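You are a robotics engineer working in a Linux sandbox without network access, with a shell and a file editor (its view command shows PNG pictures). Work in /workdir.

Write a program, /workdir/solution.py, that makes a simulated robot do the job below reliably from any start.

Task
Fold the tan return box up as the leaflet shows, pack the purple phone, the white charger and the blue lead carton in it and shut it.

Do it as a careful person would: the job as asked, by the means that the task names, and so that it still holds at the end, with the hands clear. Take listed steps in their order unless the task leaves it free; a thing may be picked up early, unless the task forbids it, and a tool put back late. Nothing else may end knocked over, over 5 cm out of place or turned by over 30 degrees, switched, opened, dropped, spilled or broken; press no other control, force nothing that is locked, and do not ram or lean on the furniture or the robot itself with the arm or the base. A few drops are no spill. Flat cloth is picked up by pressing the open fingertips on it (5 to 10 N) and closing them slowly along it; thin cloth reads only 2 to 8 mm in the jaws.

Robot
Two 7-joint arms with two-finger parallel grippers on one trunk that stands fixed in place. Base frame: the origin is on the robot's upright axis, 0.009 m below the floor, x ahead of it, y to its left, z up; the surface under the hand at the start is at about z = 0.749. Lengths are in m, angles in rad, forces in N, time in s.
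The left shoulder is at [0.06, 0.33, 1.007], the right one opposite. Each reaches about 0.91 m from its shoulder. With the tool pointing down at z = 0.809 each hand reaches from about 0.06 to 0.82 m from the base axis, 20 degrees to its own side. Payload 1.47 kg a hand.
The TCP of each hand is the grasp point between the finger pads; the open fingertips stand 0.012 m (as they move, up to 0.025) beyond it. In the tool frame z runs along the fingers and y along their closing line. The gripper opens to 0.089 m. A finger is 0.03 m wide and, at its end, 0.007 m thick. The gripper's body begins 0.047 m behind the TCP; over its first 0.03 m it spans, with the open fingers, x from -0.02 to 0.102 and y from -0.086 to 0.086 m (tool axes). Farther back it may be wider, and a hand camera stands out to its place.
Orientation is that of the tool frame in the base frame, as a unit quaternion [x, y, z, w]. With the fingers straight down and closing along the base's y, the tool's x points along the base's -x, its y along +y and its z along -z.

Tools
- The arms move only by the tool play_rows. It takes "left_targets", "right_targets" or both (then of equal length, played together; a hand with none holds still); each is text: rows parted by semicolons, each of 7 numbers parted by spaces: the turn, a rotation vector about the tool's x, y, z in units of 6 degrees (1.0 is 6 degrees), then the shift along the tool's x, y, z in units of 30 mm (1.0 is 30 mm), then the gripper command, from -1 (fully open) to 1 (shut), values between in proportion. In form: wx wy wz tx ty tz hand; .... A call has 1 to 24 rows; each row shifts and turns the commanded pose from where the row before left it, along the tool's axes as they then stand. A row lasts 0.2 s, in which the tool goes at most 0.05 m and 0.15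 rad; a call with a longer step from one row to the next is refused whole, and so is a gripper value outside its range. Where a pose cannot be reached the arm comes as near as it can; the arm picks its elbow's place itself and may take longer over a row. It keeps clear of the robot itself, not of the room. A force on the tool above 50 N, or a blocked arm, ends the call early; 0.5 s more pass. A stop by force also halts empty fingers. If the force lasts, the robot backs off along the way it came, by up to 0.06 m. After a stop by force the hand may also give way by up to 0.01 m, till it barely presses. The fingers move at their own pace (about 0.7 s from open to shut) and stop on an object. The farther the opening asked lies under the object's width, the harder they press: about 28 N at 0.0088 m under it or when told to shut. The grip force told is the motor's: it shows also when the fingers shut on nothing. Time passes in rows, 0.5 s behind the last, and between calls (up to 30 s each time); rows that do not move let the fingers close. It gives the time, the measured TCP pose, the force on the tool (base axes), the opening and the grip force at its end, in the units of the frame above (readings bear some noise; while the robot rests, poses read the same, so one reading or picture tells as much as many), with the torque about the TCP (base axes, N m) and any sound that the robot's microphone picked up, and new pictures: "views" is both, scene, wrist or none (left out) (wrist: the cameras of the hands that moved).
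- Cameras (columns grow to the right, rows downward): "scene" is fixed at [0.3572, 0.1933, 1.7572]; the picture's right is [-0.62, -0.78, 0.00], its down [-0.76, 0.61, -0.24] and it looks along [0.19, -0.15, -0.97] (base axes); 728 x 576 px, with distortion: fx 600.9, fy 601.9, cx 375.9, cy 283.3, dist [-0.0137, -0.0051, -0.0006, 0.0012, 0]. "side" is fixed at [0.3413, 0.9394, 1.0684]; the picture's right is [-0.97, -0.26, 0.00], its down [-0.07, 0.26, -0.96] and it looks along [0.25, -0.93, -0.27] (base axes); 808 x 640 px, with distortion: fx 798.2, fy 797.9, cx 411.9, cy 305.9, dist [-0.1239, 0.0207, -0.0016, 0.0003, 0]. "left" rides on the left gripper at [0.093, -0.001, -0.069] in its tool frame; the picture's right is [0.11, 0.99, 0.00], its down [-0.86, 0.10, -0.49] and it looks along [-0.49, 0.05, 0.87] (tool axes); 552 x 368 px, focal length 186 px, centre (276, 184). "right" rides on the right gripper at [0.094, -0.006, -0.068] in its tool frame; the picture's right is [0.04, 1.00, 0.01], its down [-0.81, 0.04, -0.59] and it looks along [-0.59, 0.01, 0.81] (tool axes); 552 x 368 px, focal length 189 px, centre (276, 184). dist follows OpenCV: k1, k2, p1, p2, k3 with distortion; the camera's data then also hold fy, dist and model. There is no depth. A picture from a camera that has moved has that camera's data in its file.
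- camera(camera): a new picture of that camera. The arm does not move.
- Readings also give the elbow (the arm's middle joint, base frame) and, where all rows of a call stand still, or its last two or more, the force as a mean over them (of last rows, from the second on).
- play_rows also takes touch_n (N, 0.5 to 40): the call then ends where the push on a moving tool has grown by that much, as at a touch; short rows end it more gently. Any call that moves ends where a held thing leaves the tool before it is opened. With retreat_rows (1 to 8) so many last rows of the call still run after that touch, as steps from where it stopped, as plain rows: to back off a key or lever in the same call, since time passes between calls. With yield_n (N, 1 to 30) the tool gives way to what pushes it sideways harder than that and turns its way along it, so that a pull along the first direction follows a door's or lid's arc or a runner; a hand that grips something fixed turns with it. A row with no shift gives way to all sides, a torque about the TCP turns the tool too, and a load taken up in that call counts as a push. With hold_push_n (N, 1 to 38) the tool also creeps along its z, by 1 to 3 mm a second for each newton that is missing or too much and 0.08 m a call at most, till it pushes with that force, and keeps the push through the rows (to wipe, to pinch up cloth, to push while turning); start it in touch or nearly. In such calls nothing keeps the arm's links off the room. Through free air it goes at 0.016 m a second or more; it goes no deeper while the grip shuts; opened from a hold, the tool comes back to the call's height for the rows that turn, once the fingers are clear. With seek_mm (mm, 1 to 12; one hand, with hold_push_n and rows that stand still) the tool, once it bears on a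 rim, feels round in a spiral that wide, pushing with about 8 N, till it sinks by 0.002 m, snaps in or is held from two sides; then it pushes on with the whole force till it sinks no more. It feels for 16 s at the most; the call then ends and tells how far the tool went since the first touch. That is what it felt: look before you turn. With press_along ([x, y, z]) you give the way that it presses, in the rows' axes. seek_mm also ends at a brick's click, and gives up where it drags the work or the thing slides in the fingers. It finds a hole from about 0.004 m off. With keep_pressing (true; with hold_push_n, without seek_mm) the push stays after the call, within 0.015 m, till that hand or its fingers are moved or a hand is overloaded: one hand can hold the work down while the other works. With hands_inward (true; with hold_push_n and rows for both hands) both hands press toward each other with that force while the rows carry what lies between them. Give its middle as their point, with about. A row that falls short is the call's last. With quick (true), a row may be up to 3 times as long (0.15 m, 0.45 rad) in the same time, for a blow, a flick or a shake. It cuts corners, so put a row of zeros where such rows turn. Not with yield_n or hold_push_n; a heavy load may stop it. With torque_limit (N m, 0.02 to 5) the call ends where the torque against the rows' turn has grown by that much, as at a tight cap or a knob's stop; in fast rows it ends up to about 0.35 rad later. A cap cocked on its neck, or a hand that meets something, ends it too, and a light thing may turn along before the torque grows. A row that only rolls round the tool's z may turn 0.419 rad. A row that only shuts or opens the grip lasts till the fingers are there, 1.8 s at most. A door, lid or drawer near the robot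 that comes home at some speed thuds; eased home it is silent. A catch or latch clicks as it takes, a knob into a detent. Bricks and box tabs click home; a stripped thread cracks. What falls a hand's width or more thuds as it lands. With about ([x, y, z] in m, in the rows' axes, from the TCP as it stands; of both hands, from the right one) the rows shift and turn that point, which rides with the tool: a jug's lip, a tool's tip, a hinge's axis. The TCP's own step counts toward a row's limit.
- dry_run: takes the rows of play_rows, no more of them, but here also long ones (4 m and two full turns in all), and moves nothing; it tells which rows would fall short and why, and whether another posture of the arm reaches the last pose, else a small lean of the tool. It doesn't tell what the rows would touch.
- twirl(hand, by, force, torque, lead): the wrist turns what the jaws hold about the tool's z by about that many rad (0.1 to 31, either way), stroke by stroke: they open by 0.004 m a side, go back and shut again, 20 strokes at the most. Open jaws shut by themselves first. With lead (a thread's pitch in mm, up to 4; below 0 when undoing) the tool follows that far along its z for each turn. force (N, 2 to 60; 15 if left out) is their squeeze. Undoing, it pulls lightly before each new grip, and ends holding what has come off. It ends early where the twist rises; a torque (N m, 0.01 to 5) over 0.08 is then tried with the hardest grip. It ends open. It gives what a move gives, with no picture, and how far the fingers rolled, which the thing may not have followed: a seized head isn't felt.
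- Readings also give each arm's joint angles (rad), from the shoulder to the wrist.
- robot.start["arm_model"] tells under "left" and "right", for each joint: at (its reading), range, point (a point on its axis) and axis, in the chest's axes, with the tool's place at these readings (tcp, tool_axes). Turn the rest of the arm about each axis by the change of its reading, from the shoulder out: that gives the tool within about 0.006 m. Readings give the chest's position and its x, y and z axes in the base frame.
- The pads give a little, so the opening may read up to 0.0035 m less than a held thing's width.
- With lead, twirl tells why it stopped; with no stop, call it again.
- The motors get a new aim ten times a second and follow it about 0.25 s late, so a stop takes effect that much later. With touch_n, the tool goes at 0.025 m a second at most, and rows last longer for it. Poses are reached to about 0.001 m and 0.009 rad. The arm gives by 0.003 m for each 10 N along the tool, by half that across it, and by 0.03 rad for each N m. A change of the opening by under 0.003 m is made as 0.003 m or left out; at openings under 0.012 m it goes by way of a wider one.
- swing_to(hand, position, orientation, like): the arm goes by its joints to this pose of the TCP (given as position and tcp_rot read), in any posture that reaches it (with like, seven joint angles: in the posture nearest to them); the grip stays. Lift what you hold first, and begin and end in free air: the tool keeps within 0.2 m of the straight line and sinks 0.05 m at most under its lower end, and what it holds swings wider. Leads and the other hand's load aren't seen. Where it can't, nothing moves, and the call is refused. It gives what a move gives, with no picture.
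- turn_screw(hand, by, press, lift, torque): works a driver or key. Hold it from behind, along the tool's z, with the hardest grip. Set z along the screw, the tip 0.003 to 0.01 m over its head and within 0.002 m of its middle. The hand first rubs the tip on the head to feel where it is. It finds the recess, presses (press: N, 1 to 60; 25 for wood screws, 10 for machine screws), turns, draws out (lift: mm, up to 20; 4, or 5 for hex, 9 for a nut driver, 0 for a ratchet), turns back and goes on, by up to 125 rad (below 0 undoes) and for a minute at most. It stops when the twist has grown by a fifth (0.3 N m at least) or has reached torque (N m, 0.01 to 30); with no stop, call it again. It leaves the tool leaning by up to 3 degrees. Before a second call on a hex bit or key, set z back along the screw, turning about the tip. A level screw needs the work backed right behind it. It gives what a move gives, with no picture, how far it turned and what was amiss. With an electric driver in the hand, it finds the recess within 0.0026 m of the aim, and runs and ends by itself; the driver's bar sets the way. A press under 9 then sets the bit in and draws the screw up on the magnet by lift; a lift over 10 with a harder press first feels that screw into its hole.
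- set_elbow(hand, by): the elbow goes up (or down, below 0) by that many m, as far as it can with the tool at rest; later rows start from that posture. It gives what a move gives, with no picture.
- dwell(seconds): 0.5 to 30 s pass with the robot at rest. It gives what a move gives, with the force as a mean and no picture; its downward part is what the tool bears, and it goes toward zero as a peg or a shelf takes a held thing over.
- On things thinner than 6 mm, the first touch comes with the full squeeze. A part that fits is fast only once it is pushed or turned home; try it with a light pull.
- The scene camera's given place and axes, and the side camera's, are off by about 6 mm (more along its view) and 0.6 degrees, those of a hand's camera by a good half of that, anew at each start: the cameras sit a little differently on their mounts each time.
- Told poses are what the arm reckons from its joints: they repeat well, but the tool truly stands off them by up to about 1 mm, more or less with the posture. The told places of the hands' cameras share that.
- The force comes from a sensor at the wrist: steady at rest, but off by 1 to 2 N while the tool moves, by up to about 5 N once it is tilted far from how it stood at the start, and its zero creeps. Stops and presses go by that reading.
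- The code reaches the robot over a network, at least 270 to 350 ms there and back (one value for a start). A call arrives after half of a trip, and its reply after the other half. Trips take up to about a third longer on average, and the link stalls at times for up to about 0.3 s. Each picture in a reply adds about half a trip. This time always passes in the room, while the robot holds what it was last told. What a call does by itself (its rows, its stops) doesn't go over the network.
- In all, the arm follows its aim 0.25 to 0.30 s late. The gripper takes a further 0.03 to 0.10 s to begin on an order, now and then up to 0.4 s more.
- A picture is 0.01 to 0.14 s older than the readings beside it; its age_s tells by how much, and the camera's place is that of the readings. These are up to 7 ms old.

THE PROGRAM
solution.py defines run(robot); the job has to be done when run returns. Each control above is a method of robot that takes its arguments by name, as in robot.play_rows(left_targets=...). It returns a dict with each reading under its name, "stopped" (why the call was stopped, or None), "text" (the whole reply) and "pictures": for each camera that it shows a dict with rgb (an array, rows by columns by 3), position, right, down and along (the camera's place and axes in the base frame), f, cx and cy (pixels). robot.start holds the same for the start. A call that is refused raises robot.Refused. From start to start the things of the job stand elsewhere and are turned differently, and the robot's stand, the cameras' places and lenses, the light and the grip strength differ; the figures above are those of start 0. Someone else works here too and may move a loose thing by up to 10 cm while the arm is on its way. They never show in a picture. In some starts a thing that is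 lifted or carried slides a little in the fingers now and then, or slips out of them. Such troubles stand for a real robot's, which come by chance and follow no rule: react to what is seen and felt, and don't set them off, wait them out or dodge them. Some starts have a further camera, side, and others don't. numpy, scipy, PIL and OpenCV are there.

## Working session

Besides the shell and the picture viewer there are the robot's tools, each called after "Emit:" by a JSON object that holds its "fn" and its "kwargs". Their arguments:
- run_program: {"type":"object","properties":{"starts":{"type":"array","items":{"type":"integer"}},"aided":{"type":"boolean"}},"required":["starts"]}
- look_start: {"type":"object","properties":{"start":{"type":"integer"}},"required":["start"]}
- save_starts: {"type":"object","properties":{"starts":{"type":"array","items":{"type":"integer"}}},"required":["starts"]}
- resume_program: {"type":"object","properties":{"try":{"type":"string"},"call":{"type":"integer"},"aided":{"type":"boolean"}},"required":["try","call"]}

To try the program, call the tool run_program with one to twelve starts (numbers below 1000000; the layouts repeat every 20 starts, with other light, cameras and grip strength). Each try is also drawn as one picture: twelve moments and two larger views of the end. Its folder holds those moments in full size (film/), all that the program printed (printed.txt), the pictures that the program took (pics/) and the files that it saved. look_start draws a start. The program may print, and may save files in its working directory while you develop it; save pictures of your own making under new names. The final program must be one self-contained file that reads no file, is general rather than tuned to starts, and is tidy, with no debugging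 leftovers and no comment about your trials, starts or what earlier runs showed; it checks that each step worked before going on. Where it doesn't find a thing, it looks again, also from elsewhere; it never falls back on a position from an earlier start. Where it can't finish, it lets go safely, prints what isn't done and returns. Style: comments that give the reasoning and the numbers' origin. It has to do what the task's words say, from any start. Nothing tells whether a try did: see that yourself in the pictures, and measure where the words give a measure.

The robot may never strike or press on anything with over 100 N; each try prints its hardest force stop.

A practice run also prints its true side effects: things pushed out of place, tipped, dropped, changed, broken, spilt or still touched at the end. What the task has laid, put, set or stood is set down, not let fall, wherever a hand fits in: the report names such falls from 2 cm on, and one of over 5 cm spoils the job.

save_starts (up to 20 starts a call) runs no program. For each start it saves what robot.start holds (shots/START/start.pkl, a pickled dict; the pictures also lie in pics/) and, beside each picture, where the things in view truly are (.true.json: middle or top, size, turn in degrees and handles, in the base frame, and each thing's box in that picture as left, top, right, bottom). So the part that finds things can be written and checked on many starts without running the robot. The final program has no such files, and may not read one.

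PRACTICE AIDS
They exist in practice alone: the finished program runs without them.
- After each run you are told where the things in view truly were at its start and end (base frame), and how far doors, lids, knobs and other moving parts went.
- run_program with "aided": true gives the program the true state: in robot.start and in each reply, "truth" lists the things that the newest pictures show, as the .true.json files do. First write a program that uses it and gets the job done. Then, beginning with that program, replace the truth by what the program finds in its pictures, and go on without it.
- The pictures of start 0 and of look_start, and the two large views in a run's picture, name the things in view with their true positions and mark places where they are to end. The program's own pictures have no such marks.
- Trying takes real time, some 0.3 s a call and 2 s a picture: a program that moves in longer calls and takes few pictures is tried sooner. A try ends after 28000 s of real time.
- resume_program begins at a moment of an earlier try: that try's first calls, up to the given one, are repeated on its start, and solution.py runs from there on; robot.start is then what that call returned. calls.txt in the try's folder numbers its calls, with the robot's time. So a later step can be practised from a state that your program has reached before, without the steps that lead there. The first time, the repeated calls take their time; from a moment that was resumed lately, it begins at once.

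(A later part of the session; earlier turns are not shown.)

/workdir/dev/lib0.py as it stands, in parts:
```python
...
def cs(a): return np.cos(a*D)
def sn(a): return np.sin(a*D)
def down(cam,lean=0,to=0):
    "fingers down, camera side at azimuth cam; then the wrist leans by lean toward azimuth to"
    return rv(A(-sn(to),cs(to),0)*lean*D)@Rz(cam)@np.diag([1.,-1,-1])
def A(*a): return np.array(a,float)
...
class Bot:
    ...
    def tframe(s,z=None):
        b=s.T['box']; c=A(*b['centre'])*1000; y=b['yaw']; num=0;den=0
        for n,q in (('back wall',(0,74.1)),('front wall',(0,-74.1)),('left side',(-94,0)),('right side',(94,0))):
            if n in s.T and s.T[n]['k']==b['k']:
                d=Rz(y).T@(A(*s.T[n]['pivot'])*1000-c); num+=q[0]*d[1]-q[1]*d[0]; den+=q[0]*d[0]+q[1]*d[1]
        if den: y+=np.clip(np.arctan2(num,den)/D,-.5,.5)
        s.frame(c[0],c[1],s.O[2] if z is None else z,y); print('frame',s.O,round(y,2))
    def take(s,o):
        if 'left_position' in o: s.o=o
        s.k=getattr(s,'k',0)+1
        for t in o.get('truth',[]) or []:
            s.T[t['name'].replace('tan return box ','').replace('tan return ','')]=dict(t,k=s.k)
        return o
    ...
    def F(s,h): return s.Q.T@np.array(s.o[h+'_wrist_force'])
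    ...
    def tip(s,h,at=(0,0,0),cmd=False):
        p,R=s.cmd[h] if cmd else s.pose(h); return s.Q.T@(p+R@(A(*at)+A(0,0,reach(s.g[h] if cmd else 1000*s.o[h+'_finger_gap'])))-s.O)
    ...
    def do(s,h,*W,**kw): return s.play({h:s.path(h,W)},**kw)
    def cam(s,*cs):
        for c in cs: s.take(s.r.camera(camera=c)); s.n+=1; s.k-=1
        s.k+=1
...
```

Emit:
{"fn": "resume_program", "kwargs": {"try": "003_start0", "call": 2, "aided": true}}

```text
start 0: the program ran to its end; ended at 88 s after 22 calls; force stops 0; side effects: return box is still touched; picture: runs/010_start0/film.png
truly, at the start (base frame, m): tan return box middle [0.558, 0.165, 0.751], turned 2.0 degrees; purple phone middle [0.631, -0.121, 0.784], turned 4.0 degrees; tan return box inside top [0.558, 0.166, 0.752], turned 2.0 degrees; white charger middle [0.559, -0.155, 0.766], turned 148.0 degrees; blue lead carton middle [0.484, -0.155, 0.765], turned 112.0 degrees; tan return box back wall middle [0.555, 0.258, 0.751], turned to -0.0 degrees (shut 90.0, open 0.0); tan return box right back ear middle [0.668, 0.26, 0.751], turned to 0.0 degrees (shut 90.0, open 0.0); tan return box lid middle [0.553, 0.346, 0.751], turned to 0.0 degrees (shut 90.0, open 0.0); tan return box right lid wing middle [0.656, 0.351, 0.751], turned to 0.0 degrees (shut 90.0, open 0.0); tan return box right side middle [0.671, 0.168, 0.751], turned to 0.0 degrees (shut 90.0, open 0.0); tan return box left back ear middle [0.443, 0.254, 0.751], turned to 0.0 degrees (shut 90.0, open 0.0); red job board middle [0.564, -0.139, 0.762], turned -74.0 degrees; tan return box left lid wing middle [0.449, 0.345, 0.751], turned to 0.0 degrees (shut 90.0, open 0.0); tan return box lid flap middle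 [0.55, 0.429, 0.751], turned to 0.0 degrees (shut 90.0, open 0.0); tan return box left side middle [0.445, 0.161, 0.751], turned to 0.0 degrees (shut 90.0, open 0.0); tan return box front wall middle [0.561, 0.071, 0.751], turned to -0.0 degrees (shut 90.0, open 0.0)
truly, at the end (base frame, m): tan return box middle [0.562, 0.164, 0.751], turned 1.0 degrees; purple phone middle [0.631, -0.121, 0.784], turned 4.0 degrees; tan return box inside top [0.562, 0.166, 0.752], turned 1.0 degrees; white charger middle [0.559, -0.155, 0.766], turned 148.0 degrees; blue lead carton middle [0.484, -0.155, 0.765], turned 112.0 degrees; tan return box front wall middle [0.563, 0.071, 0.751], turned to 0.0 degrees (shut 90.0, open 0.0); tan return box left side middle [0.449, 0.163, 0.752], turned to 2.7 degrees (shut 90.0, open 0.0); tan return box wall top middle [0.564, 0.049, 0.751], turned to -0.0 degrees (shut 90.0, open 0.0); tan return box left back ear middle [0.448, 0.256, 0.752], turned to 0.0 degrees (shut 90.0, open 0.0); tan return box inner wall middle [0.564, 0.027, 0.751], turned to -0.0 degrees (shut 90.0, open 0.0); tan return box back wall middle [0.561, 0.258, 0.751], turned to 0.0 degrees (shut 90.0, open 0.0); tan return box right side middle [0.675, 0.166, 0.751], turned to 0.0 degrees (shut 90.0, open 0.0); tan return box left front ear middle [0.45, 0.069, 0.752], turned to 0.0 degrees (shut 90.0, open 0.0); tan return box right front ear middle [0.676, 0.072, 0.751], turned to 0.0 degrees (shut 90.0, open 0.0); tan return box left lid wing middle [0.456, 0.347, 0.751], turned to 0.0 degrees (shut 90.0, open 0.0); tan return box lid middle [0.56, 0.346, 0.751], turned to -0.0 degrees (shut 90.0, open 0.0)
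truly, parts that move: tan return box back wall turns from 90 (shut) to 0 (open) degrees: -0 at the start, -0 to -0 on the way, 0 at the end; tan return box right back ear turns from 90 (shut) to 0 (open) degrees: 0 at the start, 0 to 0 on the way, 0 at the end; tan return box lid turns from 90 (shut) to 0 (open) degrees: 0 at the start, 0 to 0 on the way, -0 at the end; tan return box right lid wing turns from 90 (shut) to 0 (open) degrees: 0 at the start, 0 to 0 on the way, 0 at the end; tan return box right side turns from 90 (shut) to 0 (open) degrees: 0 at the start, 0 to 0 on the way, 0 at the end; tan return box left back ear turns from 90 (shut) to 0 (open) degrees: 0 at the start, 0 to 0 on the way, 0 at the end; tan return box left lid wing turns from 90 (shut) to 0 (open) degrees: 0 at the start, 0 to 0 on the way, 0 at the end; tan return box lid flap turns from 90 (shut) to 0 (open) degrees: 0 at the start, 0 to 0 on the way, 0 at the end
frame [558. 165. 749.] 1.55
[2] hold t=14.0 l:[ -0.2 199.8 201. ] F[ 0.3 -0.  -0.2] g0.0 r:[  1.5 -39.1   9.5] F[-1.  -1.8 23.2] g84.2  | box [0. 0. 2.] 2.0 0 
[3]   edge t=18.5 l:[-95.4  34.6   2.5] F[-7.1  1.7  3. ] g71.6 r:[  1.5 -39.    9.5] F[-0.4 -1.4 22.8] g84.2  | box [0. 0. 2.] 2.0 0 
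[4]   edge t=19.9 l:[-92.7  35.8   2.6] F[-10.9   2.7   2.6] g72.3 r:[  2.7 -38.9   9.3] F[ 1.  -0.5 21.8] g84.2  | box [ 2.  -0.1  2. ] 1.0 0 
[5]   edge t=21.0 l:[-91.   36.3   2.8] F[-9.9  1.8  0.6] g71.9 r:[  3.3 -38.9   9.2] F[ 1.7 -0.2 21.6] g84.2  | box [ 4.  -1.1  2. ] 1.0 0 
[6] edge t=22.1 l:[-90.7  36.3   2.6] F[-10.9   2.3   2.2] g72.3 r:[  3.3 -38.9   9.2] F[ 1.4 -0.2 21.7] g84.2  | box [ 4.  -1.1  2. ] 1.0 0 
[7] 30 t=25.4 l:[-82.8  35.   23.3] F[ 0.3 -0.3 -0.2] g70.0 r:[  3.7 -38.9   9.2] F[ 1.2 -0.2 22.2] g84.2 LS=3 | box [ 5.  -1.1  2. ] 1.0 0 
[8] 90 t=27.6 l:[-57.4  35.1  35.9] F[ 0.1  0.1 -0.4] g70.0 r:[  3.6 -38.8   9.2] F[ 1.4 -0.  21.6] g84.2 LS=3 | box [ 5.  -1.1  2. ] 1.0 0 
[9] 135 t=29.5 l:[-36.8  35.3  25.4] F[ 0.1 -0.  -0.1] g70.0 r:[  3.6 -38.8   9.1] F[ 1.  -0.3 21.9] g84.2 LS=3 | box [ 5.  -1.1  2. ] 1.0 0 
[11]    free t=32.7 l:[-77.8  35.2  32.9] F[ 0.4  0.2 -0.3] g70.0 r:[  3.6 -38.8   9.1] F[ 1.5 -0.1 21.3] g84.2 LS=3 | box [ 5.  -1.1  2. ] 1.0 0 
[12] dwell t=66.2 l:[-36.8  36.2  25.3] F[-0.1  0.1 -0.1] g70.0 r:[  3.3 -38.6   9.1] F[ 1.1 -0.2 21.8] g84.2 LS=3 | box [ 4.  -1.1  2. ] 1.0 0 
[13]    free t=69.0 l:[-77.5  35.9  32.5] F[ 0.3 -0.  -0.2] g70.0 r:[  3.2 -38.6   9. ] F[ 0.8 -0.4 21.8] g84.2 LS=3 | box [ 4.  -1.1  2. ] 1.0 0 
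[15] T10 t=72.9 l:[-34.4  36.4  23.5] F[ 0.2 -0.1 -0.2] g70.0 r:[  3.2 -38.6   9. ] F[ 0.6 -0.5 21.9] g84.2 LS=3 | box [ 4.  -1.1  2. ] 1.0 0 
[16]    free t=75.8 l:[-78.2  35.7  32.3] F[ 0.6 -0.  -0.1] g70.0 r:[  3.2 -38.6   9. ] F[ 1.  -0.1 21.5] g84.2 LS=3 | box [ 4.  -1.1  2. ] 1.0 0 
[18] T20 t=80.0 l:[-31.3  37.5  21.4] F[ 0.2  0.1 -0.2] g70.0 r:[  3.1 -38.5   9. ] F[ 1.1 -0.2 21.4] g84.2 LS=3 | box [ 4.  -1.1  2. ] 1.0 0 
[19]    free t=82.9 l:[-77.8  36.2  32.1] F[ 0.3  0.2 -0.5] g70.0 r:[  3.1 -38.5   9. ] F[ 0.5 -0.6 21.9] g84.2 LS=3 | box [ 4.  -1.1  2. ] 1.0 0 
[21]    free t=88.3 l:[-78.  36.  32.] F[ 0.5  0.4 -0.2] g70.0 r:[  3.  -38.5   9. ] F[ 0.8 -0.2 21.5] g84.2 LS=3 | box [ 4.  -1.1  2. ] 1.0 0
```

```bash
cd /workdir && for r in 004 005 006; do echo == $r; cut -c1-200 runs/${r}_start0/printed.txt | head -70; done
```

```text
== 004
frame [558. 165. 749.] 1.55
[3] press t=14.6 l:[41.  54.1  6.1] F[ 1.9  2.4 18.1] g0.0 r:[ -80.2 -249.8  219.6] F[-0.2  0.2  0.2] g60.1 
         | box [ 1. -1.  2.] 2.0 0 
===== closed outer
   stopped: stopped in row 6 (right hand): the force on the tool changed by as much as was asked; the commanded pose now lies on the row's line, as far along as the tool got
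[5] table t=19.9 l:[40.9 53.9  6.1] F[ 1.2  2.5 19.9] g0.0 r:[-142.6  -20.5    0.1] F[0.  0.  0.2] g0.0 
         | box [-0. -1.  2.] 2.0 0 
   stopped: stopped in row 9 (right hand): the force on the tool changed by as much as was asked; the commanded pose now lies on the row's line, as far along as the tool got
[6] edge t=22.5 l:[40.9 53.8  6.1] F[ 1.3  2.3 19.7] g0.0 r:[-135.5  -19.6    2.4] F[0.4 0.3 3.8] g0.0 
         | box [-0. -1.  2.] 2.0 0 
[-129.5  -19.6    2.4]
[7] arc 0 t=23.6 l:[40.9 53.8  6.1] F[ 1.2  2.3 19.9] g0.0 r:[-135.5  -19.6    2.4] F[-0.5  0.2  4.2] g0.0 
         | box [-0. -1.  2.] 2.0 0 
[8] arc 3 t=24.6 l:[40.9 53.8  6.1] F[ 1.1  2.3 19.8] g0.0 r:[-135.8  -20.     2.7] F[0.5 1.  2.1] g0.0 
         | box [-0. -1.  2.] 2.0 0 
[9] arc 6 t=25.9 l:[40.9 53.7  6.1] F[ 1.2  2.3 20. ] g0.0 r:[-136.3  -20.5    3.3] F[0.  0.  0.1] g0.0 
         | box [-0. -1.  2.] 2.0 0 
[10] arc 10 t=27.1 l:[40.8 53.7  6.1] F[ 1.2  2.4 19.8] g0.0 r:[-134.6  -20.3    6.1] F[-0.2  0.1 -0.1] g0.0 
         | box [-0. -1.  2.] 2.0 0 
[11] arc 15 t=28.4 l:[40.8 53.7  6.1] F[ 1.   2.3 20. ] g0.0 r:[-133.8  -20.5    9.3] F[-0.2  0.2 -0.2] g0.0 
         | box [-0. -1.  2.] 2.0 0 
[12] release t=30.2 l:[40.8 53.6  6.1] F[ 1.2  2.  19.7] g0.0 r:[-150.   -20.7    8.9] F[-0.1  0.1  0. ] g0.0 
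         | box [-0. -1.  2.] 2.0 0 
===== narrow side
   stopped: stopped in row 6 (right hand): the force on the tool changed by as much as was asked; the commanded pose now lies on the row's line, as far along as the tool got
[14] table t=35.4 l:[40.6 53.3  6.3] F[ 1.1  2.  19.9] g0.0 r:[-152.1  -20.1    0. ] F[-0.1  0.1  0.1] g0.0 
         | box [-0. -1.  2.] 2.0 0 
   stopped: stopped in row 4 (right hand): the force on the tool changed by as much as was asked; the commanded pose now lies on the row's line, as far along as the tool got
[15] edge t=37.0 l:[40.5 53.3  6.3] F[ 0.8  1.8 19.8] g0.0 r:[-150.1  -20.5    0.1] F[-0.2  0.   0. ] g0.0 
         | box [-0. -1.  2.] 2.0 0 
[-136.1  -20.5    0.1]
[16] arc 0 t=38.1 l:[40.4 53.2  6.3] F[ 1.   1.9 20. ] g0.0 r:[-149.4  -20.2    0. ] F[-0.6  0.1  1.6] g0.0 
         | box [-0. -1.  2.] 2.0 0 
[17] arc 3 t=39.4 l:[40.4 53.2  6.3] F[ 0.9  1.9 20. ] g0.0 r:[-149.3  -20.2    1.9] F[-0.2  0.   0.1] g0.0 
         | box [-0. -1.  2.] 2.0 0 
[18] arc 6 t=40.4 l:[40.4 53.2  6.3] F[ 1.   1.9 19.8] g0.0 r:[-149.3  -20.3    3.2] F[-0.2  0.  -0.1] g0.0 
         | box [-0. -1.  2.] 2.0 0 
[19] arc 10 t=41.7 l:[40.4 53.2  6.3] F[ 0.9  1.7 19.9] g0.0 r:[-148.5  -20.1    6.9] F[-0.1  0.1 -0.1] g0.0 
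         | box [-0. -1.  2.] 2.0 0 
[20] arc 15 t=42.9 l:[40.4 53.2  6.3] F[ 0.7  1.9 20.1] g0.0 r:[-147.4  -20.3    9.4] F[-0.2  0.  -0.1] g0.0 
         | box [-0. -1.  2.] 2.0 0 
[21] release t=44.6 l:[40.4 53.1  6.3] F[ 0.7  1.8 20.2] g0.0 r:[-163.5  -20.3    9.6] F[ 0.   0.3 -0.2] g0.0 
         | box [-0.1 -2.   2. ] 2.0 0 
===== inner 3
   stopped: stopped in row 5 (right hand): the force on the tool changed by as much as was asked; the commanded pose now lies on the row's line, as far along as the tool got
[23] table t=49.6 l:[40.3 53.1  6.3] F[ 0.8  1.6 20. ] g0.0 r:[-97.3 -20.3   3.5] F[-0.3 -0.1  0.5] g79.5 
         | box [-0.1 -2.   2. ] 2.0 0 
   stopped: stopped in row 11 (right hand): the force on the tool changed by as much as was asked; the commanded pose now lies on the row's line, as far along as the tool got
[24] edge t=52.6 l:[40.3 53.   6.3] F[ 0.9  1.7 19.9] g0.0 r:[-91.7 -20.5   3.4] F[-1.2 -0.3  0.5] g79.9 
         | box [-0.1 -2.   2. ] 2.0 0 
[-131.6  -20.6    0.7]
[25] arc 0 t=53.7 l:[40.3 53.   6.3] F[ 1.1  1.6 19.6] g0.0 r:[-91.5 -20.4   3.4] F[-2.6 -0.8  1.7] g80.5 
         | box [-0.1 -2.   2. ] 2.0 0 
[26] arc 3 t=54.7 l:[40.4 53.   6.3] F[ 0.9  1.6 19.8] g0.0 r:[-91.6 -20.4   3.4] F[-3.  -0.5 -0.7] g79.9 
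         | box [-0.1 -2.   2. ] 2.0 0 
[27] arc 6 t=55.8 l:[40.4 53.   6.3] F[ 0.9  1.6 19.8] g0.0 r:[-91.3 -20.6   5.1] F[-3.7 -1.4 -1. ] g79.9 
        LS=3 | box [-0.1 -2.   2. ] 2.0 0 
[28] arc 10 t=57.3 l:[40.4 53.   6.3] F[ 1.1  1.7 19.8] g0.0 r:[-89.3 -20.1   9.7] F[-0.3 -0.1  0. ] g79.5 
        LS=1 | box [-0.1 -2.   2. ] 2.0 0 
[29] arc 15 t=58.5 l:[40.4 52.9  6.3] F[ 0.2  2.  20.3] g0.0 r:[-88.6 -20.2  13.4] F[-0.4  0.  -0.1] g79.5 
        LS=1 | box [-0.1 -2.   2. ] 2.0 0 
[30] release t=60.2 l:[40.4 52.9  6.3] F[ 0.2  1.9 20.3] g0.0 r:[-103.8  -21.    12.3] F[-0.1 -0.2  0. ] g79.5 
        LS=1 | box [-0.1 -2.   2. ] 2.0 0 
===== outer lean5
   stopped: stopped in row 5 (right hand): the force on the tool changed by as much as was asked; the commanded pose now lies on the row's line, as far along as the tool got
[32] table t=64.1 l:[40.4 52.9  6.3] F[ 0.   1.7 20.2] g0.0 r:[-143.2  -20.8    0.2] F[-0.3 -0.1  0.1] g0.0 
        LS=1 | box [-0.1 -2.   2. ] 2.0 0 
   stopped: stopped in row 7 (right hand): the force on the tool changed by as much as was asked; the commanded pose now lies on the row's line, as far along as the tool got
[33] edge t=66.2 l:[40.4 52.8  6.3] F[ 0.2  1.7 20.2] g0.0 r:[-138.4  -20.3    0.4] F[-0.5 -0.3 -0.2] g0.0 
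        LS=1 | box [-0.1 -2.   2. ] 2.0 0 
== 005
frame [558. 165. 749.] 1.55
[3] press t=15.7 l:[52.1 54.1  5.8] F[ 0.3  5.8 26.6] g0.0 r:[ -80.5 -249.8  219.9] F[0.  0.2 0.1] g60.1  | box [ 1. -1.  2.] 2.0 0 
===== inner
   stopped: stopped in row 6 (right hand): t
[5] table t=20.6 l:[52.4 53.2  5.7] F[-0.3  5.6 28.3] g0.0 r:[-101.3  -20.3    2.7] F[-0.1  0.   0.1] g70.0  | box [ 0.9 -2.   2. ] 1.0 0 
[6] edge t=22.8 l:[52.4 53.   5.7] F[ 0.1  5.1 27.9] g0.0 r:[-95.2 -20.4   2.4] F[-7.5 -2.1  2. ] g71.6  | box [ 0.9 -2.   2. ] 1.0 0 
[-130.   -20.6    0.3]
[7] arc 5 t=24.0 l:[52.7 52.8  5.7] F[ 0.7  4.9 27.7] g0.0 r:[-95.1 -20.4   3.4] F[-6.7 -1.7 -0.6] g71.3 LS=1 | box [ 0.9 -2.   2. ] 1.0 0 
[8] arc 10 t=25.3 l:[52.9 52.7  5.7] F[ 0.7  5.2 28.9] g0.0 r:[-94.8 -21.    5. ] F[-5.6 -1.6 -1.3] g70.9 LS=4 | box [ 0.9 -2.   2. ] 2.0 0 
[9] arc 15 t=26.5 l:[52.9 52.6  5.9] F[ 1.   4.9 28.7] g0.0 r:[-94.2 -21.    6.6] F[-6.2 -2.5 -2.1] g70.9 LS=6 | box [ 1.9 -3.1  2. ] 2.0 0 
[10] arc 20 t=27.8 l:[53.1 52.4  5.9] F[ 1.7  4.6 28.4] g0.0 r:[-93.4 -21.5   8.7] F[-6.4 -1.8 -2.7] g70.9 LS=9 | box [ 1.9 -3.1  2. ] 2.0 0 
[11] arc 30 t=29.3 l:[53.5 52.3  6.1] F[ 2.3  4.2 28.5] g0.0 r:[-92.3 -22.   13.2] F[-7.7 -2.7 -2.6] g71.3 BW=2 LBE=1 LS=11 RBE=2 | box [ 2.9 -3.1  4. ] 2.0 2 
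[12] arc 40 t=30.7 l:[53.9 52.4  6.2] F[ 2.9  4.  27.9] g0.0 r:[-90.4 -22.3  17.2] F[-10.2  -4.5  -2.2] g71.6 BW=3 LBE=2 LS=13 RBE=3 | box [ 2.9 -3.1  6. ] 2.0 3 
[13] arc 50 t=32.3 l:[54.3 52.2  5.9] F[ 1.5  4.4 29.6] g0.0 r:[-79.8 -20.1  26.1] F[-0.4  0.  -0.1] g70.0 BW=1 LBE=1 LS=3 RBE=2 | box [ 3.9 -4.1  2. ] 2.0 0 
[16] release t=35.6 l:[54.3 52.2  5.9] F[ 2.   4.  29.3] g0.0 r:[-104.5  -20.1   25.8] F[-0.1  0.   0.1] g70.0 BW=1 LBE=1 LS=3 RBE=2 | box [ 3.9 -4.1  2. ] 2.0 0 
===== inner
   stopped: stopped in row 5 (right hand): t
[18] table t=38.9 l:[54.2 52.2  5.9] F[ 2.   4.1 29.4] g0.0 r:[-98.3 -20.8   2.1] F[-0.3 -0.2  0.5] g70.0 BW=1 LBE=1 LS=3 RBE=2 | box [ 3.9 -4.1  2. ] 2.0 0 
[19] edge t=41.2 l:[54.2 52.1  5.9] F[ 2.4  4.  29. ] g0.0 r:[-91.3 -20.1   2. ] F[-9.8 -2.8  3.3] g71.9 BW=1 LBE=1 LS=2 RBE=2 | box [ 3.9 -4.1  2. ] 2.0 0 
[-126.2  -20.4    0.5]
[20] arc 5 t=42.5 l:[54.2 52.1  5.9] F[ 2.3  3.8 28.9] g0.0 r:[-91.5 -20.1   2.1] F[-8.9 -2.6  0.2] g71.6 BW=1 LBE=1 LS=3 RBE=2 | box [ 3.9 -4.1  2. ] 2.0 0 
[21] arc 10 t=43.7 l:[54.3 52.1  5.9] F[ 2.6  4.  28.9] g0.0 r:[-91.2 -20.    3.9] F[-9.9 -2.5 -0.2] g71.6 BW=1 LBE=1 LS=6 RBE=2 | box [ 3.9 -4.1  2. ] 3.0 0 
[22] arc 15 t=45.0 l:[54.4 52.   5.9] F[ 2.5  3.8 28.8] g0.0 r:[-91.  -20.2   4.9] F[-9.7 -2.3 -0.7] g71.6 BW=1 LBE=1 LS=7 RBE=2 | box [ 3.9 -4.1  2. ] 3.0 0 
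[23] arc 20 t=46.2 l:[54.5 52.   5.9] F[ 2.7  3.6 28.8] g0.0 r:[-90.7 -20.5   7.5] F[-9.2 -2.1 -1.3] g71.6 BW=1 LBE=1 LS=11 RBE=2 | box [ 3.9 -4.1  2. ] 3.0 0 
[24] arc 30 t=47.8 l:[54.5 51.7  5.8] F[ 3.   3.4 28.7] g0.0 r:[-89.6 -21.1  10.1] F[-10.7  -3.   -1.8] g71.6 BW=1 LBE=1 LS=16 RBE=2 | box [ 4.9 -4.1  2. ] 3.0 0 
[25] arc 40 t=49.2 l:[54.7 51.7  5.8] F[ 3.3  3.5 28.6] g0.0 r:[-88.1 -21.1  13.9] F[-11.9  -4.3  -1.7] g71.9 BW=1 LBE=1 LS=21 RBE=2 | box [ 4.9 -5.1  2. ] 3.0 0 
[26] arc 50 t=50.7 l:[54.8 51.7  5.8] F[ 3.8  3.6 28.1] g0.0 r:[-85.2 -21.2  18.6] F[-14.1  -5.9   1.5] g72.3 BW=1 LBE=1 LS=30 RBE=2 | box [ 4.9 -5.1  2. ] 3.0 0 
[29] release t=54.1 l:[55.  51.7  5.8] F[ 3.3  3.8 28.7] g0.0 r:[-101.2  -20.6   22.2] F[-0.3 -0.2 -0.1] g70.0 LBE=1 LS=11 RBE=2 | box [ 4.9 -5.1  2. ] 3.0 0 
[29] dwell t=64.9 l:[54.9 51.6  5.8] F[ 3.3  3.7 28.7] g0.0 r:[-101.3  -20.5   22. ] F[-0.1 -0.2 -0.1] g70.0 LBE=1 LS=11 RBE=2 | box [ 4.9 -5.1  2. ] 3.0 0 
[29] dwell t=85.7 l:[54.6 51.4  5.8] F[ 3.1  3.5 28.5] g0.0 r:[-101.3  -20.5   22. ] F[-0.4  0.   0.1] g70.0 LBE=1 LS=11 RBE=2 | box [ 4.9 -5.1  2. ] 3.0 0 
== 006
frame [563. 161. 749.] 2.73
[1]  t=51.0 l:[51.1 54.8  5.8] F[ 4.2  3.4 27.9] g0.0 r:[-90.  -15.1  19.2] F[-14.1  -5.7   1.6] g72.9 BW=1 LBE=1 LS=30 RBE=2 | box [0. 0. 2.] 3.0 0 
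[2] edge t=53.8 l:[51.2 54.5  5.8] F[ 4.8  3.9 28.3] g0.0 r:[-94.8 -16.8  10.4] F[-10.5  -0.9   1.4] g71.9 LBE=1 LS=8 RBE=2 | box [ 1. -1.  2.] 3.0 0 
[3] up t=55.2 l:[51.4 54.5  5.8] F[ 5.4  3.5 27.8] g0.0 r:[-93.3 -17.   14.9] F[-14.1  -2.6   1.5] g72.9 LBE=1 LS=15 RBE=2 | box [ 1. -1.  2.] 3.0 0 
[4] arc 25 t=56.5 l:[51.5 54.4  5.8] F[ 5.7  3.7 28. ] g0.0 r:[-90.5 -17.3  21.2] F[-13.8  -2.5   1.8] g72.9 LBE=1 LS=25 RBE=2 | box [ 1. -1.  2.] 3.0 0 
[5] arc 40 t=57.7 l:[51.5 54.4  5.8] F[ 5.6  3.6 28. ] g0.0 r:[-85.1 -17.5  29.8] F[-12.6  -2.5   3.2] g72.3 LBE=1 LS=41 RBE=2 | box [ 1. -1.  2.] 4.0 0 
[6] arc 60 t=59.2 l:[51.6 54.4  5.7] F[ 5.4  3.7 28.3] g0.0 r:[-72.3 -17.6  38.6] F[-6.1 -0.7  2.4] g71.3 LBE=1 LS=68 RBE=2 | box [ 0.9 -2.   2. ] 4.0 0 
[7] arc 90 t=61.5 l:[51.6 54.1  5.9] F[ 5.4  3.3 28.5] g0.0 r:[-56.1 -18.8  41.7] F[-4.3  0.5  0. ] g70.9 LBE=1 LS=94 RBE=2 | box [ 1.9 -2.1  2. ] 4.0 0 
   off right [8.3 0.6 3.5]
[8]   release t=64.7 l:[51.6 54.1  5.9] F[ 5.2  3.5 28.4] g0.0 r:[-76.  -19.7  29.9] F[-1.3 -0.9  0.2] g70.0 LBE=1 LS=60 RBE=2 | box [ 1.9 -2.1  2. ] 4.0 0 
[9] arc 110 t=68.6 l:[51.5 53.9  5.9] F[ 5.1  3.1 28.3] g0.0 r:[-44.3 -19.5  41. ] F[-4.7 -0.5 -1.1] g70.9 LBE=1 LS=112 RBE=2 | box [ 1.9 -3.1  2. ] 4.0 0 
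   off right [8.8 0.2 4.2]
[10]   release t=72.4 l:[51.5 53.9  5.9] F[ 5.4  3.1 28.4] g0.0 r:[-67.6 -20.1  37.9] F[-1.8 -0.4 -0.4] g70.0 LBE=1 LS=74 RBE=2 | box [ 1.9 -3.1  2. ] 4.0 0 
[11] again t=75.5 l:[51.5 53.8  5.9] F[ 5.6  3.  28.2] g0.0 r:[-42.2 -19.5  42.1] F[-4.2 -0.4 -0.8] g70.3 LBE=1 LS=114 RBE=2 | box [ 1.9 -3.1  2. ] 4.0 0 
[11] dwell t=86.3 l:[51.4 53.7  5.9] F[ 5.2  3.  28.3] g0.0 r:[-41.9 -19.9  42.2] F[-3.9 -0.8 -0.7] g70.3 LBE=1 LS=114 RBE=2 | box [ 2.9 -3.1  2. ] 4.0 0 
   off right [8.7 0.7 3.6]
[12]   release t=90.1 l:[51.4 53.7  5.9] F[ 5.1  3.  28.2] g0.0 r:[-67.7 -19.6  37.3] F[-0.9 -0.3  0.2] g70.0 LBE=1 LS=74 RBE=2 | box [ 2.9 -3.1  2. ] 4.0 0 
[13] arc 120 t=93.6 l:[51.4 53.6  5.9] F[ 5.2  2.8 28.3] g0.0 r:[-38.  -19.5  40. ] F[-4.2 -0.5 -0.3] g70.9 LBE=1 LS=122 RBE=2 | box [ 2.9 -3.1  2. ] 4.0 0 
   off right [8.9 0.6 3.9]
[14]   release t=96.7 l:[51.3 53.6  5.9] F[ 5.1  2.8 28.3] g0.0 r:[-62.7 -19.7  40.1] F[-1.3 -0.4  0.2] g70.0 LBE=1 LS=83 RBE=2 | box [ 2.9 -3.1  2. ] 4.0 0 
[15] arc 130 t=100.1 l:[51.3 53.6  5.9] F[ 5.   2.9 28.5] g0.0 r:[-32.9 -19.2  36.8] F[-3.7 -0.4  0.2] g70.3 LS=130 RBE=2 | box [ 2.9 -3.1  2. ] 5.0 0 
   off right [7.9 0.3 3.5]
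[16]   release t=103.2 l:[51.1 53.6  5.9] F[ 5.3  2.6 27.8] g0.0 r:[-58.6 -19.9  41.4] F[-1.3 -0.6 -0.4] g70.0 LS=90 RBE=2 | box [ 2.9 -3.1  2. ] 5.0 0 
[17] arc 140 t=106.7 l:[51.1 53.6  5.9] F[ 5.2  2.8 28.1] g0.0 r:[-30.5 -19.2  34.7] F[-5.4 -1.4  1.2] g70.9 LBE=-1 LFE=-1 LS=135 RBE=2 | box [ 2.9 -3.1  2. ] 5.0 0 
   off right [8.5 0.6 4.2]
[18]   release t=109.7 l:[51.1 53.6  5.9] F[ 5.1  2.9 28.3] g0.0 r:[-52.6 -19.7  42.8] F[-1.3 -0.8  0. ] g70.0 LBE=-1 LFE=-1 LS=99 RBE=2 | box [ 2.9 -3.1  2. ] 5.0 0 
[18] dwell t=130.6 l:[50.9 53.5  5.9] F[ 4.7  2.7 28.5] g0.0 r:[-52.6 -19.6  42.9] F[-2.  -1.4 -0.3] g70.3 LBE=-1 LFE=-1 LS=99 RBE=1 | box [ 1.9 -3.1  2. ] 5.0 0 
```

```bash
cd /workdir && cat >> dev/prim.py <<'E'
class Pinch:
    "one finger presses d inside the hinge, the other takes the panel's edge round"
    def __init__(s,b,h,hinge,out,L,cam,d=35,P=20,top=33,z=0):
        s.__dict__.update(locals()); s.e=A(cs(out),sn(out),0); s.C=A(*hinge,z+4.3)-s.e*(d+5)
        s.sg=np.sign(down(cam)[:,1]@s.e)
    def geo(s,a):
        "lean and gap that hold the panel at angle a"
        X=A(s.L*cs(a)+1.4*sn(a)+s.d+5,s.L*sn(a)-1.4*cs(a)-2.9); n=np.linalg.norm(X)
        l=min(s.top,(np.arctan2(X[1],X[0])+np.arcsin(1.5/n))/D); g=X@A(cs(l),sn(l))-5
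        if a>90+l: g=((s.d+5)*sn(a)+2.9*cs(a)+1.4+1.5*cs(a-l)*-1)/sn(a-l)-5
        return l,g
    def W(s,l,g,P=None,under=0,up=0,step=40):
        P=s.P if P is None else P
        w=s.b.W(s.C+up*Z,down(s.cam,-l,s.out),g,(0,-s.sg*(g/2+5),-1.5),step,F=(0,0,-P)); return w[:2]+(g-under,)+w[3:]
    def land(s,high=70,clear=4):
        l,g=s.geo(0); g+=clear; l-=.5
        s.b.do(s.h,s.W(l,g,0,up=high),s.W(l,g,0,up=6),s.W(l,g,0,step=3),s.W(l,g,step=3))
E
cat > dev/e2.py <<'E'
def run(robot):
    b=Bot(robot); b.cam('side'); b.tframe(749); W=b.W; h='left'
    def st(t): b.st(t); print('      Tq',b.Q.T@A(*b.o[h+'_wrist_torque'])*1000,'grip',b.o[h+'_gripper_force'])
    f=Pinch(b,h,(-94,0),180,38,270); f.land(); st('land')
    l,g=f.geo(0); b.do(h,f.W(l-.5,g,under=2),f.W(l-.5,g,under=2)); st('squeeze')
    for a in (5,10,15,20,30,40,50,60,70):
        l,g=f.geo(a); b.do(h,f.W(l,g,under=2 if a<45 else 0)); st(f'{a} l{l:.0f} g{g:.0f}')
        if a==20: b.cam('side')
    b.do(h,*[f.W(*f.geo(a),12) for a in range(77,134,7)]); st('133'); b.cam('side')
    def rel():
        b.do(h,*[f.W(*f.geo(a),12) for a in range(126,62,-7)]); b.st('   free')
        b.do(h,*[f.W(*f.geo(a),12) for a in range(77,134,7)])
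    rel()
    b.take(robot.dwell(seconds=20)); st('dwell'); rel()
    for a in (141,149,157):
        b.do(h,*[f.W(*f.geo(x),12) for x in range(141,a+1,8)]); st(f'{a} {f.geo(a)}'); rel()
E
cat dev/lib0.py dev/prim.py dev/e2.py > solution.py
```

```text
(no output)
```

Emit:
{"fn": "resume_program", "kwargs": {"try": "003_start0", "call": 2, "aided": true}}

```text
start 0: the program ran to its end; ended at 87 s after 30 calls; force stops 0; side effects: return box is still touched; picture: runs/011_start0/film.png
truly, at the start (base frame, m): tan return box middle [0.558, 0.165, 0.751], turned 2.0 degrees; purple phone middle [0.631, -0.121, 0.784], turned 4.0 degrees; tan return box inside top [0.558, 0.166, 0.752], turned 2.0 degrees; white charger middle [0.559, -0.155, 0.766], turned 148.0 degrees; blue lead carton middle [0.484, -0.155, 0.765], turned 112.0 degrees; tan return box back wall middle [0.555, 0.258, 0.751], turned to -0.0 degrees (shut 90.0, open 0.0); tan return box right back ear middle [0.668, 0.26, 0.751], turned to 0.0 degrees (shut 90.0, open 0.0); tan return box lid middle [0.553, 0.346, 0.751], turned to 0.0 degrees (shut 90.0, open 0.0); tan return box right lid wing middle [0.656, 0.351, 0.751], turned to 0.0 degrees (shut 90.0, open 0.0); tan return box right side middle [0.671, 0.168, 0.751], turned to 0.0 degrees (shut 90.0, open 0.0); tan return box left back ear middle [0.443, 0.254, 0.751], turned to 0.0 degrees (shut 90.0, open 0.0); red job board middle [0.564, -0.139, 0.762], turned -74.0 degrees; tan return box left lid wing middle [0.449, 0.345, 0.751], turned to 0.0 degrees (shut 90.0, open 0.0); tan return box lid flap middle [0.55, 0.429, 0.751], turned to 0.0 degrees (shut 90.0, open 0.0); tan return box left side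 middle [0.445, 0.161, 0.751], turned to 0.0 degrees (shut 90.0, open 0.0); tan return box front wall middle [0.561, 0.071, 0.751], turned to -0.0 degrees (shut 90.0, open 0.0)
truly, at the end (base frame, m): tan return box middle [0.559, 0.162, 0.751], turned 2.0 degrees; purple phone middle [0.631, -0.121, 0.784], turned 4.0 degrees; tan return box inside top [0.559, 0.164, 0.752], turned 2.0 degrees; white charger middle [0.559, -0.155, 0.766], turned 148.0 degrees; blue lead carton middle [0.484, -0.155, 0.765], turned 112.0 degrees; tan return box left side middle [0.447, 0.158, 0.755], turned to 12.0 degrees (shut 90.0, open 0.0); tan return box left back ear middle [0.443, 0.25, 0.755], turned to 0.0 degrees (shut 90.0, open 0.0); tan return box back wall middle [0.556, 0.255, 0.751], turned to 0.0 degrees (shut 90.0, open 0.0); tan return box left front ear middle [0.451, 0.063, 0.755], turned to 0.0 degrees (shut 90.0, open 0.0); tan return box front wall middle [0.563, 0.069, 0.751], turned to 0.0 degrees (shut 90.0, open 0.0); tan return box wall top middle [0.564, 0.047, 0.751], turned to -0.0 degrees (shut 90.0, open 0.0); tan return box inner wall middle [0.565, 0.025, 0.751], turned to -0.0 degrees (shut 90.0, open 0.0); tan return box right side middle [0.672, 0.167, 0.751], turned to 0.0 degrees (shut 90.0, open 0.0); tan return box left lid wing middle [0.448, 0.342, 0.751], turned to 0.0 degrees (shut 90.0, open 0.0); tan return box lid middle [0.552, 0.343, 0.751], turned to -0.0 degrees (shut 90.0, open 0.0); tan return box right back ear middle [0.668, 0.259, 0.751], turned to 0.1 degrees (shut 90.0, open 0.0)
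truly, parts that move: tan return box back wall turns from 90 (shut) to 0 (open) degrees: -0 at the start, -0 to -0 on the way, 0 at the end; tan return box right back ear turns from 90 (shut) to 0 (open) degrees: 0 at the start, 0 to 0.1 on the way, 0.1 at the end; tan return box lid turns from 90 (shut) to 0 (open) degrees: 0 at the start, 0 to 0 on the way, -0 at the end; tan return box right lid wing turns from 90 (shut) to 0 (open) degrees: 0 at the start, 0 to 0 on the way, 0 at the end; tan return box right side turns from 90 (shut) to 0 (open) degrees: 0 at the start, 0 to 0 on the way, 0 at the end; tan return box left back ear turns from 90 (shut) to 0 (open) degrees: 0 at the start, 0 to 0 on the way, 0 at the end; tan return box left lid wing turns from 90 (shut) to 0 (open) degrees: 0 at the start, 0 to 0 on the way, 0 at the end; tan return box lid flap turns from 90 (shut) to 0 (open) degrees: 0 at the start, 0 to 0 on the way, 0 at the end
7.1] g67.3 r:[ -80.  -249.6  219.3] F[ 0.   0.1 -0.1] g60.1 LS=12 | box [-4.   0.1  2. ] 1.0 0 
      Tq [ -25.4 -199.4  -40. ] grip 2.1
[12] 50 l22 g65 t=28.1 l:[-93.9   2.6   9.4] F[-0.  -0.5  2.1] g66.7 r:[ -80.3 -249.7  219.4] F[-0.1  0.  -0.2] g60.1 LS=12 | box [-9.   1.2  2. ] 1.0 0 
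      Tq [-29.7  10.8 -10. ] grip 0.2
[13] 60 l27 g62 t=29.6 l:[-89.9   2.7  13.9] F[-0.8  0.3  2.4] g73.3 r:[ -80.1 -249.9  219.4] F[-0.2  0.1 -0.1] g60.1 LS=12 | box [-6.   1.2  2. ] 1.0 0 
      Tq [-30.3  -9.2  10. ] grip 0.0
[14] 70 l32 g58 t=30.7 l:[-88.1   3.4  13.6] F[-0.3  0.   2.9] g58.7 r:[ -80.3 -249.7  219.4] F[-0.1  0.2 -0.1] g60.1 LS=12 | box [-7.9  2.2  2. ] 1.0 0 
      Tq [-10.8 -29.7 -10. ] grip 0.0
[15] 133 t=33.4 l:[-70.8   2.1   7.8] F[-0.6  0.   2.1] g24.4 r:[ -80.1 -249.7  219.4] F[ 0.   0.3 -0.1] g60.1 LS=12 | box [-4.   1.1  2. ] 2.0 0 
      Tq [-29.4  20.8 -20. ] grip 0.1
[17]    free t=36.7 l:[-86.8   1.6  14.9] F[ 0.9 -0.8  2.4] g62.0 r:[ -80.1 -249.8  219.5] F[-0.2  0.   0.1] g60.1 LS=12 | box [-5.   1.1  2. ] 2.0 0 
[18] dwell t=60.2 l:[-71.1   2.    8.3] F[-0.9  0.2  1.7] g24.8 r:[ -80.1 -249.7  219.4] F[-0.2  0.1  0. ] g60.1 LS=12 | box [-4.   0.1  2. ] 2.0 0 
      Tq [-39.2  31.1 -10. ] grip 0.1
[19]    free t=63.6 l:[-87.1   2.2  14.7] F[-0.5  0.7  1.6] g62.0 r:[ -80.1 -249.7  219.4] F[-0.3 -0.1  0.1] g60.1 LS=12 | box [-4.   0.1  2. ] 2.0 0 
[21] 141 (33, np.float64(21.057986482098386)) t=67.9 l:[-69.    2.1   6.6] F[-0.8  0.   2.5] g21.5 r:[ -80.2 -249.7  219.4] F[-0.2 -0.1  0.1] g60.1 LS=12 | box [-2.   0.1  2. ] 2.0 0 
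      Tq [-38.4  61.1 -10. ] grip 0.1
[22]    free t=70.8 l:[-87.1   1.7  15.2] F[0.7 0.1 2.2] g61.7 r:[ -80.2 -249.8  219.4] F[-0.5 -0.1  0.1] g60.1 LS=12 | box [-2.  -0.9  2. ] 2.0 0 
[24] 149 (33, np.float64(17.444846656043502)) t=74.8 l:[-67.5   2.1   6. ] F[-0.4 -0.1  2.5] g18.2 r:[ -80.1 -249.8  219.4] F[-0.2 -0.3 -0.1] g60.1 LS=12 | box [-0. -1.  2.] 2.0 0 
      Tq [-27.3 100.8 -20. ] grip 0.1
[25]    free t=77.6 l:[-87.2   1.8  15.3] F[ 1.2 -0.7  2.2] g62.0 r:[ -80.2 -249.9  219.4] F[-0.1 -0.1  0. ] g60.1 LS=12 | box [-1.1 -2.   2. ] 2.0 0 
[27] 157 (33, np.float64(13.332788431921074)) t=81.7 l:[-65.7   2.1   4.5] F[-0.8  0.5  2.5] g13.2 r:[ -80.1 -249.7  219.4] F[-0.3 -0.2  0. ] g60.1 LS=12 | box [ 0.9 -2.   2. ] 2.0 0 
      Tq [-28.1  70.8   0. ] grip 0.0
[28]    free t=84.6 l:[-86.7   1.5  15. ] F[ 1.1 -0.2  2.3] g61.7 r:[ -80.1 -249.8  219.4] F[-0.  -0.4 -0.1] g60.1 LS=12 | box [ 0.9 -2.   2. ] 2.0 0
```

```bash
cd /workdir && ./p | head -24 | sed 's/ r:\[.*g60.1//' ; ./v - 'pics.*side' 3 2 250 220 560 420
```

```text
runs/011_start0/
frame [558. 165. 749.] 1.55
[3] land t=18.2 l:[-94.8   0.    0.5] F[ 0.6  3.2 24.7] g81.8  | box [0. 0. 2.] 2.0 0 
      Tq [ 83.2 117.8 -50. ] grip 12.8
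[4] squeeze t=19.5 l:[-96.1  -0.2   1. ] F[-2.   0.1 20.9] g75.2  | box [-2.  -0.9  2. ] 2.0 0 
      Tq [ -14.6 -169.7   80. ] grip 12.4
[5] 5 l0 g73 t=20.5 l:[-95.7  -0.2   2.2] F[-0.8 -0.1 16.3] g75.2 LS=4 | box [-2.  -0.9  2. ] 2.0 0 
      Tq [  72.9 -632.2   70. ] grip 12.7
[6] 10 l3 g73 t=21.6 l:[-95.6  -0.4   3.7] F[-0.3  0.1 16.3] g75.6 LS=9 | box [-2.  -0.9  2. ] 2.0 0 
      Tq [ -78.9 -698.1   20. ] grip 12.2
[7] 15 l5 g72 t=23.3 l:[-95.5  -0.2   5.4] F[-1.2 -1.4 15.5] g73.9 LS=13 | box [-2.  -0.9  2. ] 2.0 0 
      Tq [  -0.5 -760.3   80. ] grip 13.2
[8] 20 l8 g72 t=24.4 l:[-95.3  -0.1   7. ] F[-0.  -0.4 14.6] g73.6 LS=18 | box [-2.  -0.9  2. ] 2.0 0 
      Tq [ -21.1 -779.7   20. ] grip 11.6
[10] 30 l13 g70 t=25.9 l:[-94.1  -0.   10.1] F[-0.3 -0.4 14.9] g71.9 LS=28 | box [-2.  -0.9  2. ] 1.0 0 
      Tq [ -57.  -628.7  -20. ] grip 10.5
[11] 40 l17 g68 t=27.0 l:[-92.    1.2   9.3] F[ 3.7 -1.2  7.1] g67.3 LS=12 | box [-4.   0.1  2. ] 1.0 0 
      Tq [ -25.4 -199.4  -40. ] grip 2.1
[12] 50 l22 g65 t=28.1 l:[-93.9   2.6   9.4] F[-0.  -0.5  2.1] g66.7 LS=12 | box [-9.   1.2  2. ] 1.0 0 
      Tq [-29.7  10.8 -10. ] grip 0.2
[13] 60 l27 g62 t=29.6 l:[-89.9   2.7  13.9] F[-0.8  0.3  2.4] g73.3 LS=12 | box [-6.   1.2  2. ] 1.0 0 
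      Tq [-30.3  -9.2  10. ] grip 0.0
[14] 70 l32 g58 t=30.7 l:[-88.1   3.4  13.6] F[-0.3  0.   2.9] g58.7 LS=12 | box [-7.9  2.2  2. ] 1.0 0 
      Tq [-10.8 -29.7 -10. ] grip 0.0
3 (400, 1860, 3)
```

View /workdir/dev/a.png

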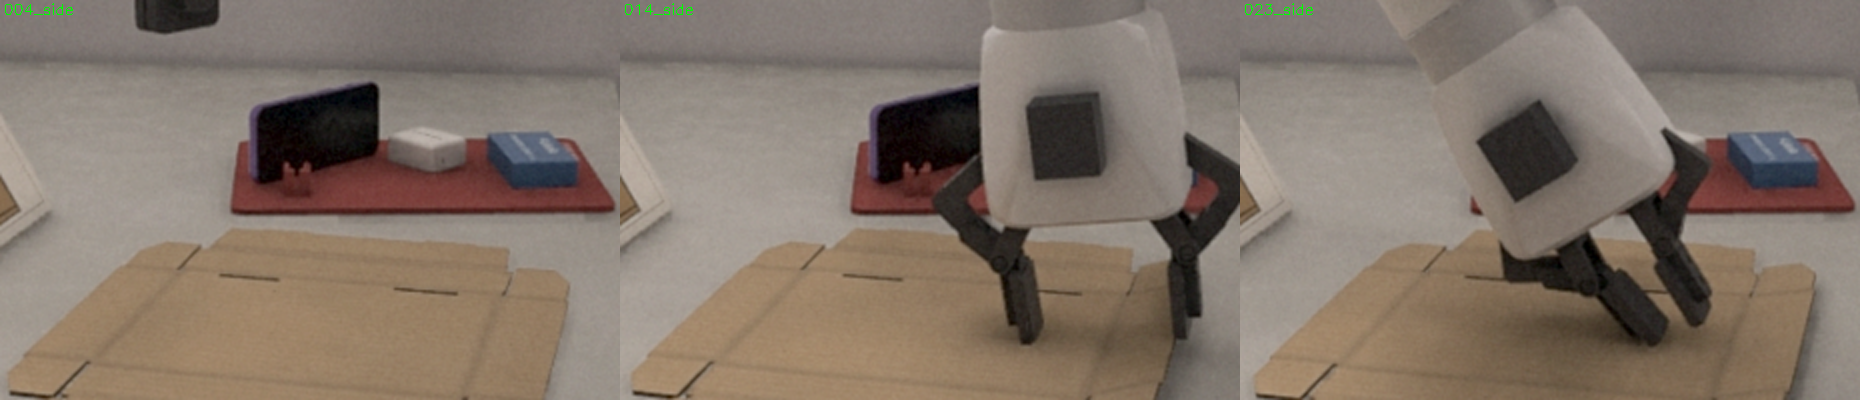

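```bash
cd /workdir
python3 - <<'E'
import re
s=open('dev/prim.py').read()
s=s.replace("step,F=(0,0,-P)); return","step,F=-P*Z+s.e*P*.8*np.tan(max(l,0)*D)); return")
open('dev/prim.py','w').write(s)
E
cat > dev/e2.py <<'E'
def run(robot):
    b=Bot(robot); b.cam('side'); b.tframe(749); W=b.W; h='left'
    def st(t): 
        T=b.T; print(f'[{b.n}] {t}',b.tip(h),'F',b.F(h),'gap %.1f'%(1000*b.o[h+'_finger_gap']),'Tq',b.Q.T@A(*b.o[h+'_wrist_torque'])*1000,'grip',b.o[h+'_gripper_force'],'LS',T['left side']['now'],b.Q.T@(A(*T['box']['centre'])*1000-b.O),T['box']['yaw'])
    f=Pinch(b,h,(-94,0),180,38,270,d=38,P=16,top=20); f.land(); st('land')
    l0,g0=f.geo(0)
    b.do(h,f.W(l0-.5,g0,under=3),f.W(l0-.5,g0,under=3),*[f.W(*f.geo(a),under=3) for a in (6,12,20,28,36)]); st('36')
    def up(a,l):
        X=A(f.L*cs(a)+1.4*sn(a)+f.d+5,f.L*sn(a)-1.4*cs(a)-2.9); return X@A(-sn(l),cs(l)),X@A(cs(l),sn(l))-5
    def stroke(a0,As):
        k,g=up(a0,0); o=[f.W(8,g0+2),f.W(0,g0+2),f.W(0,g,under=3)]
        for a in As:
            ls=np.arange(0,20.1,.1); l=ls[np.argmin([abs(up(a,l)[0]-k) for l in ls])]; o.append(f.W(l,up(a,l)[1],under=3 if a<60 else 1)); print('  ',a,round(l),round(up(a,l)[1]))
        return o
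    b.do(h,*stroke(15,(22,30,38,46,54,62))); st('62')
    b.do(h,*stroke(30,(38,46,54,62,70,78,86,94))); st('94')
    b.do(h,*[f.W(*f.geo(a),12,under=1) for a in (102,110,118,126,134)]); st('134'); b.cam('side')
    def rel():
        b.do(h,*[f.W(*f.geo(a),8) for a in range(126,60,-8)]); st('   free')
        b.do(h,*[f.W(*f.geo(a),12,under=1) for a in range(78,135,8)]); st('   again')
    rel()
    b.take(robot.dwell(seconds=20)); st('dwell'); rel()
    for a in (142,150,158):
        b.do(h,*[f.W(*f.geo(x),12,under=1) for x in range(142,a+1,8)]); st(f'{a} {f.geo(a)[1]:.0f}'); rel()
    b.cam('side')
E
cat dev/lib0.py dev/prim.py dev/e2.py > solution.py
```

```text
(no output)
```

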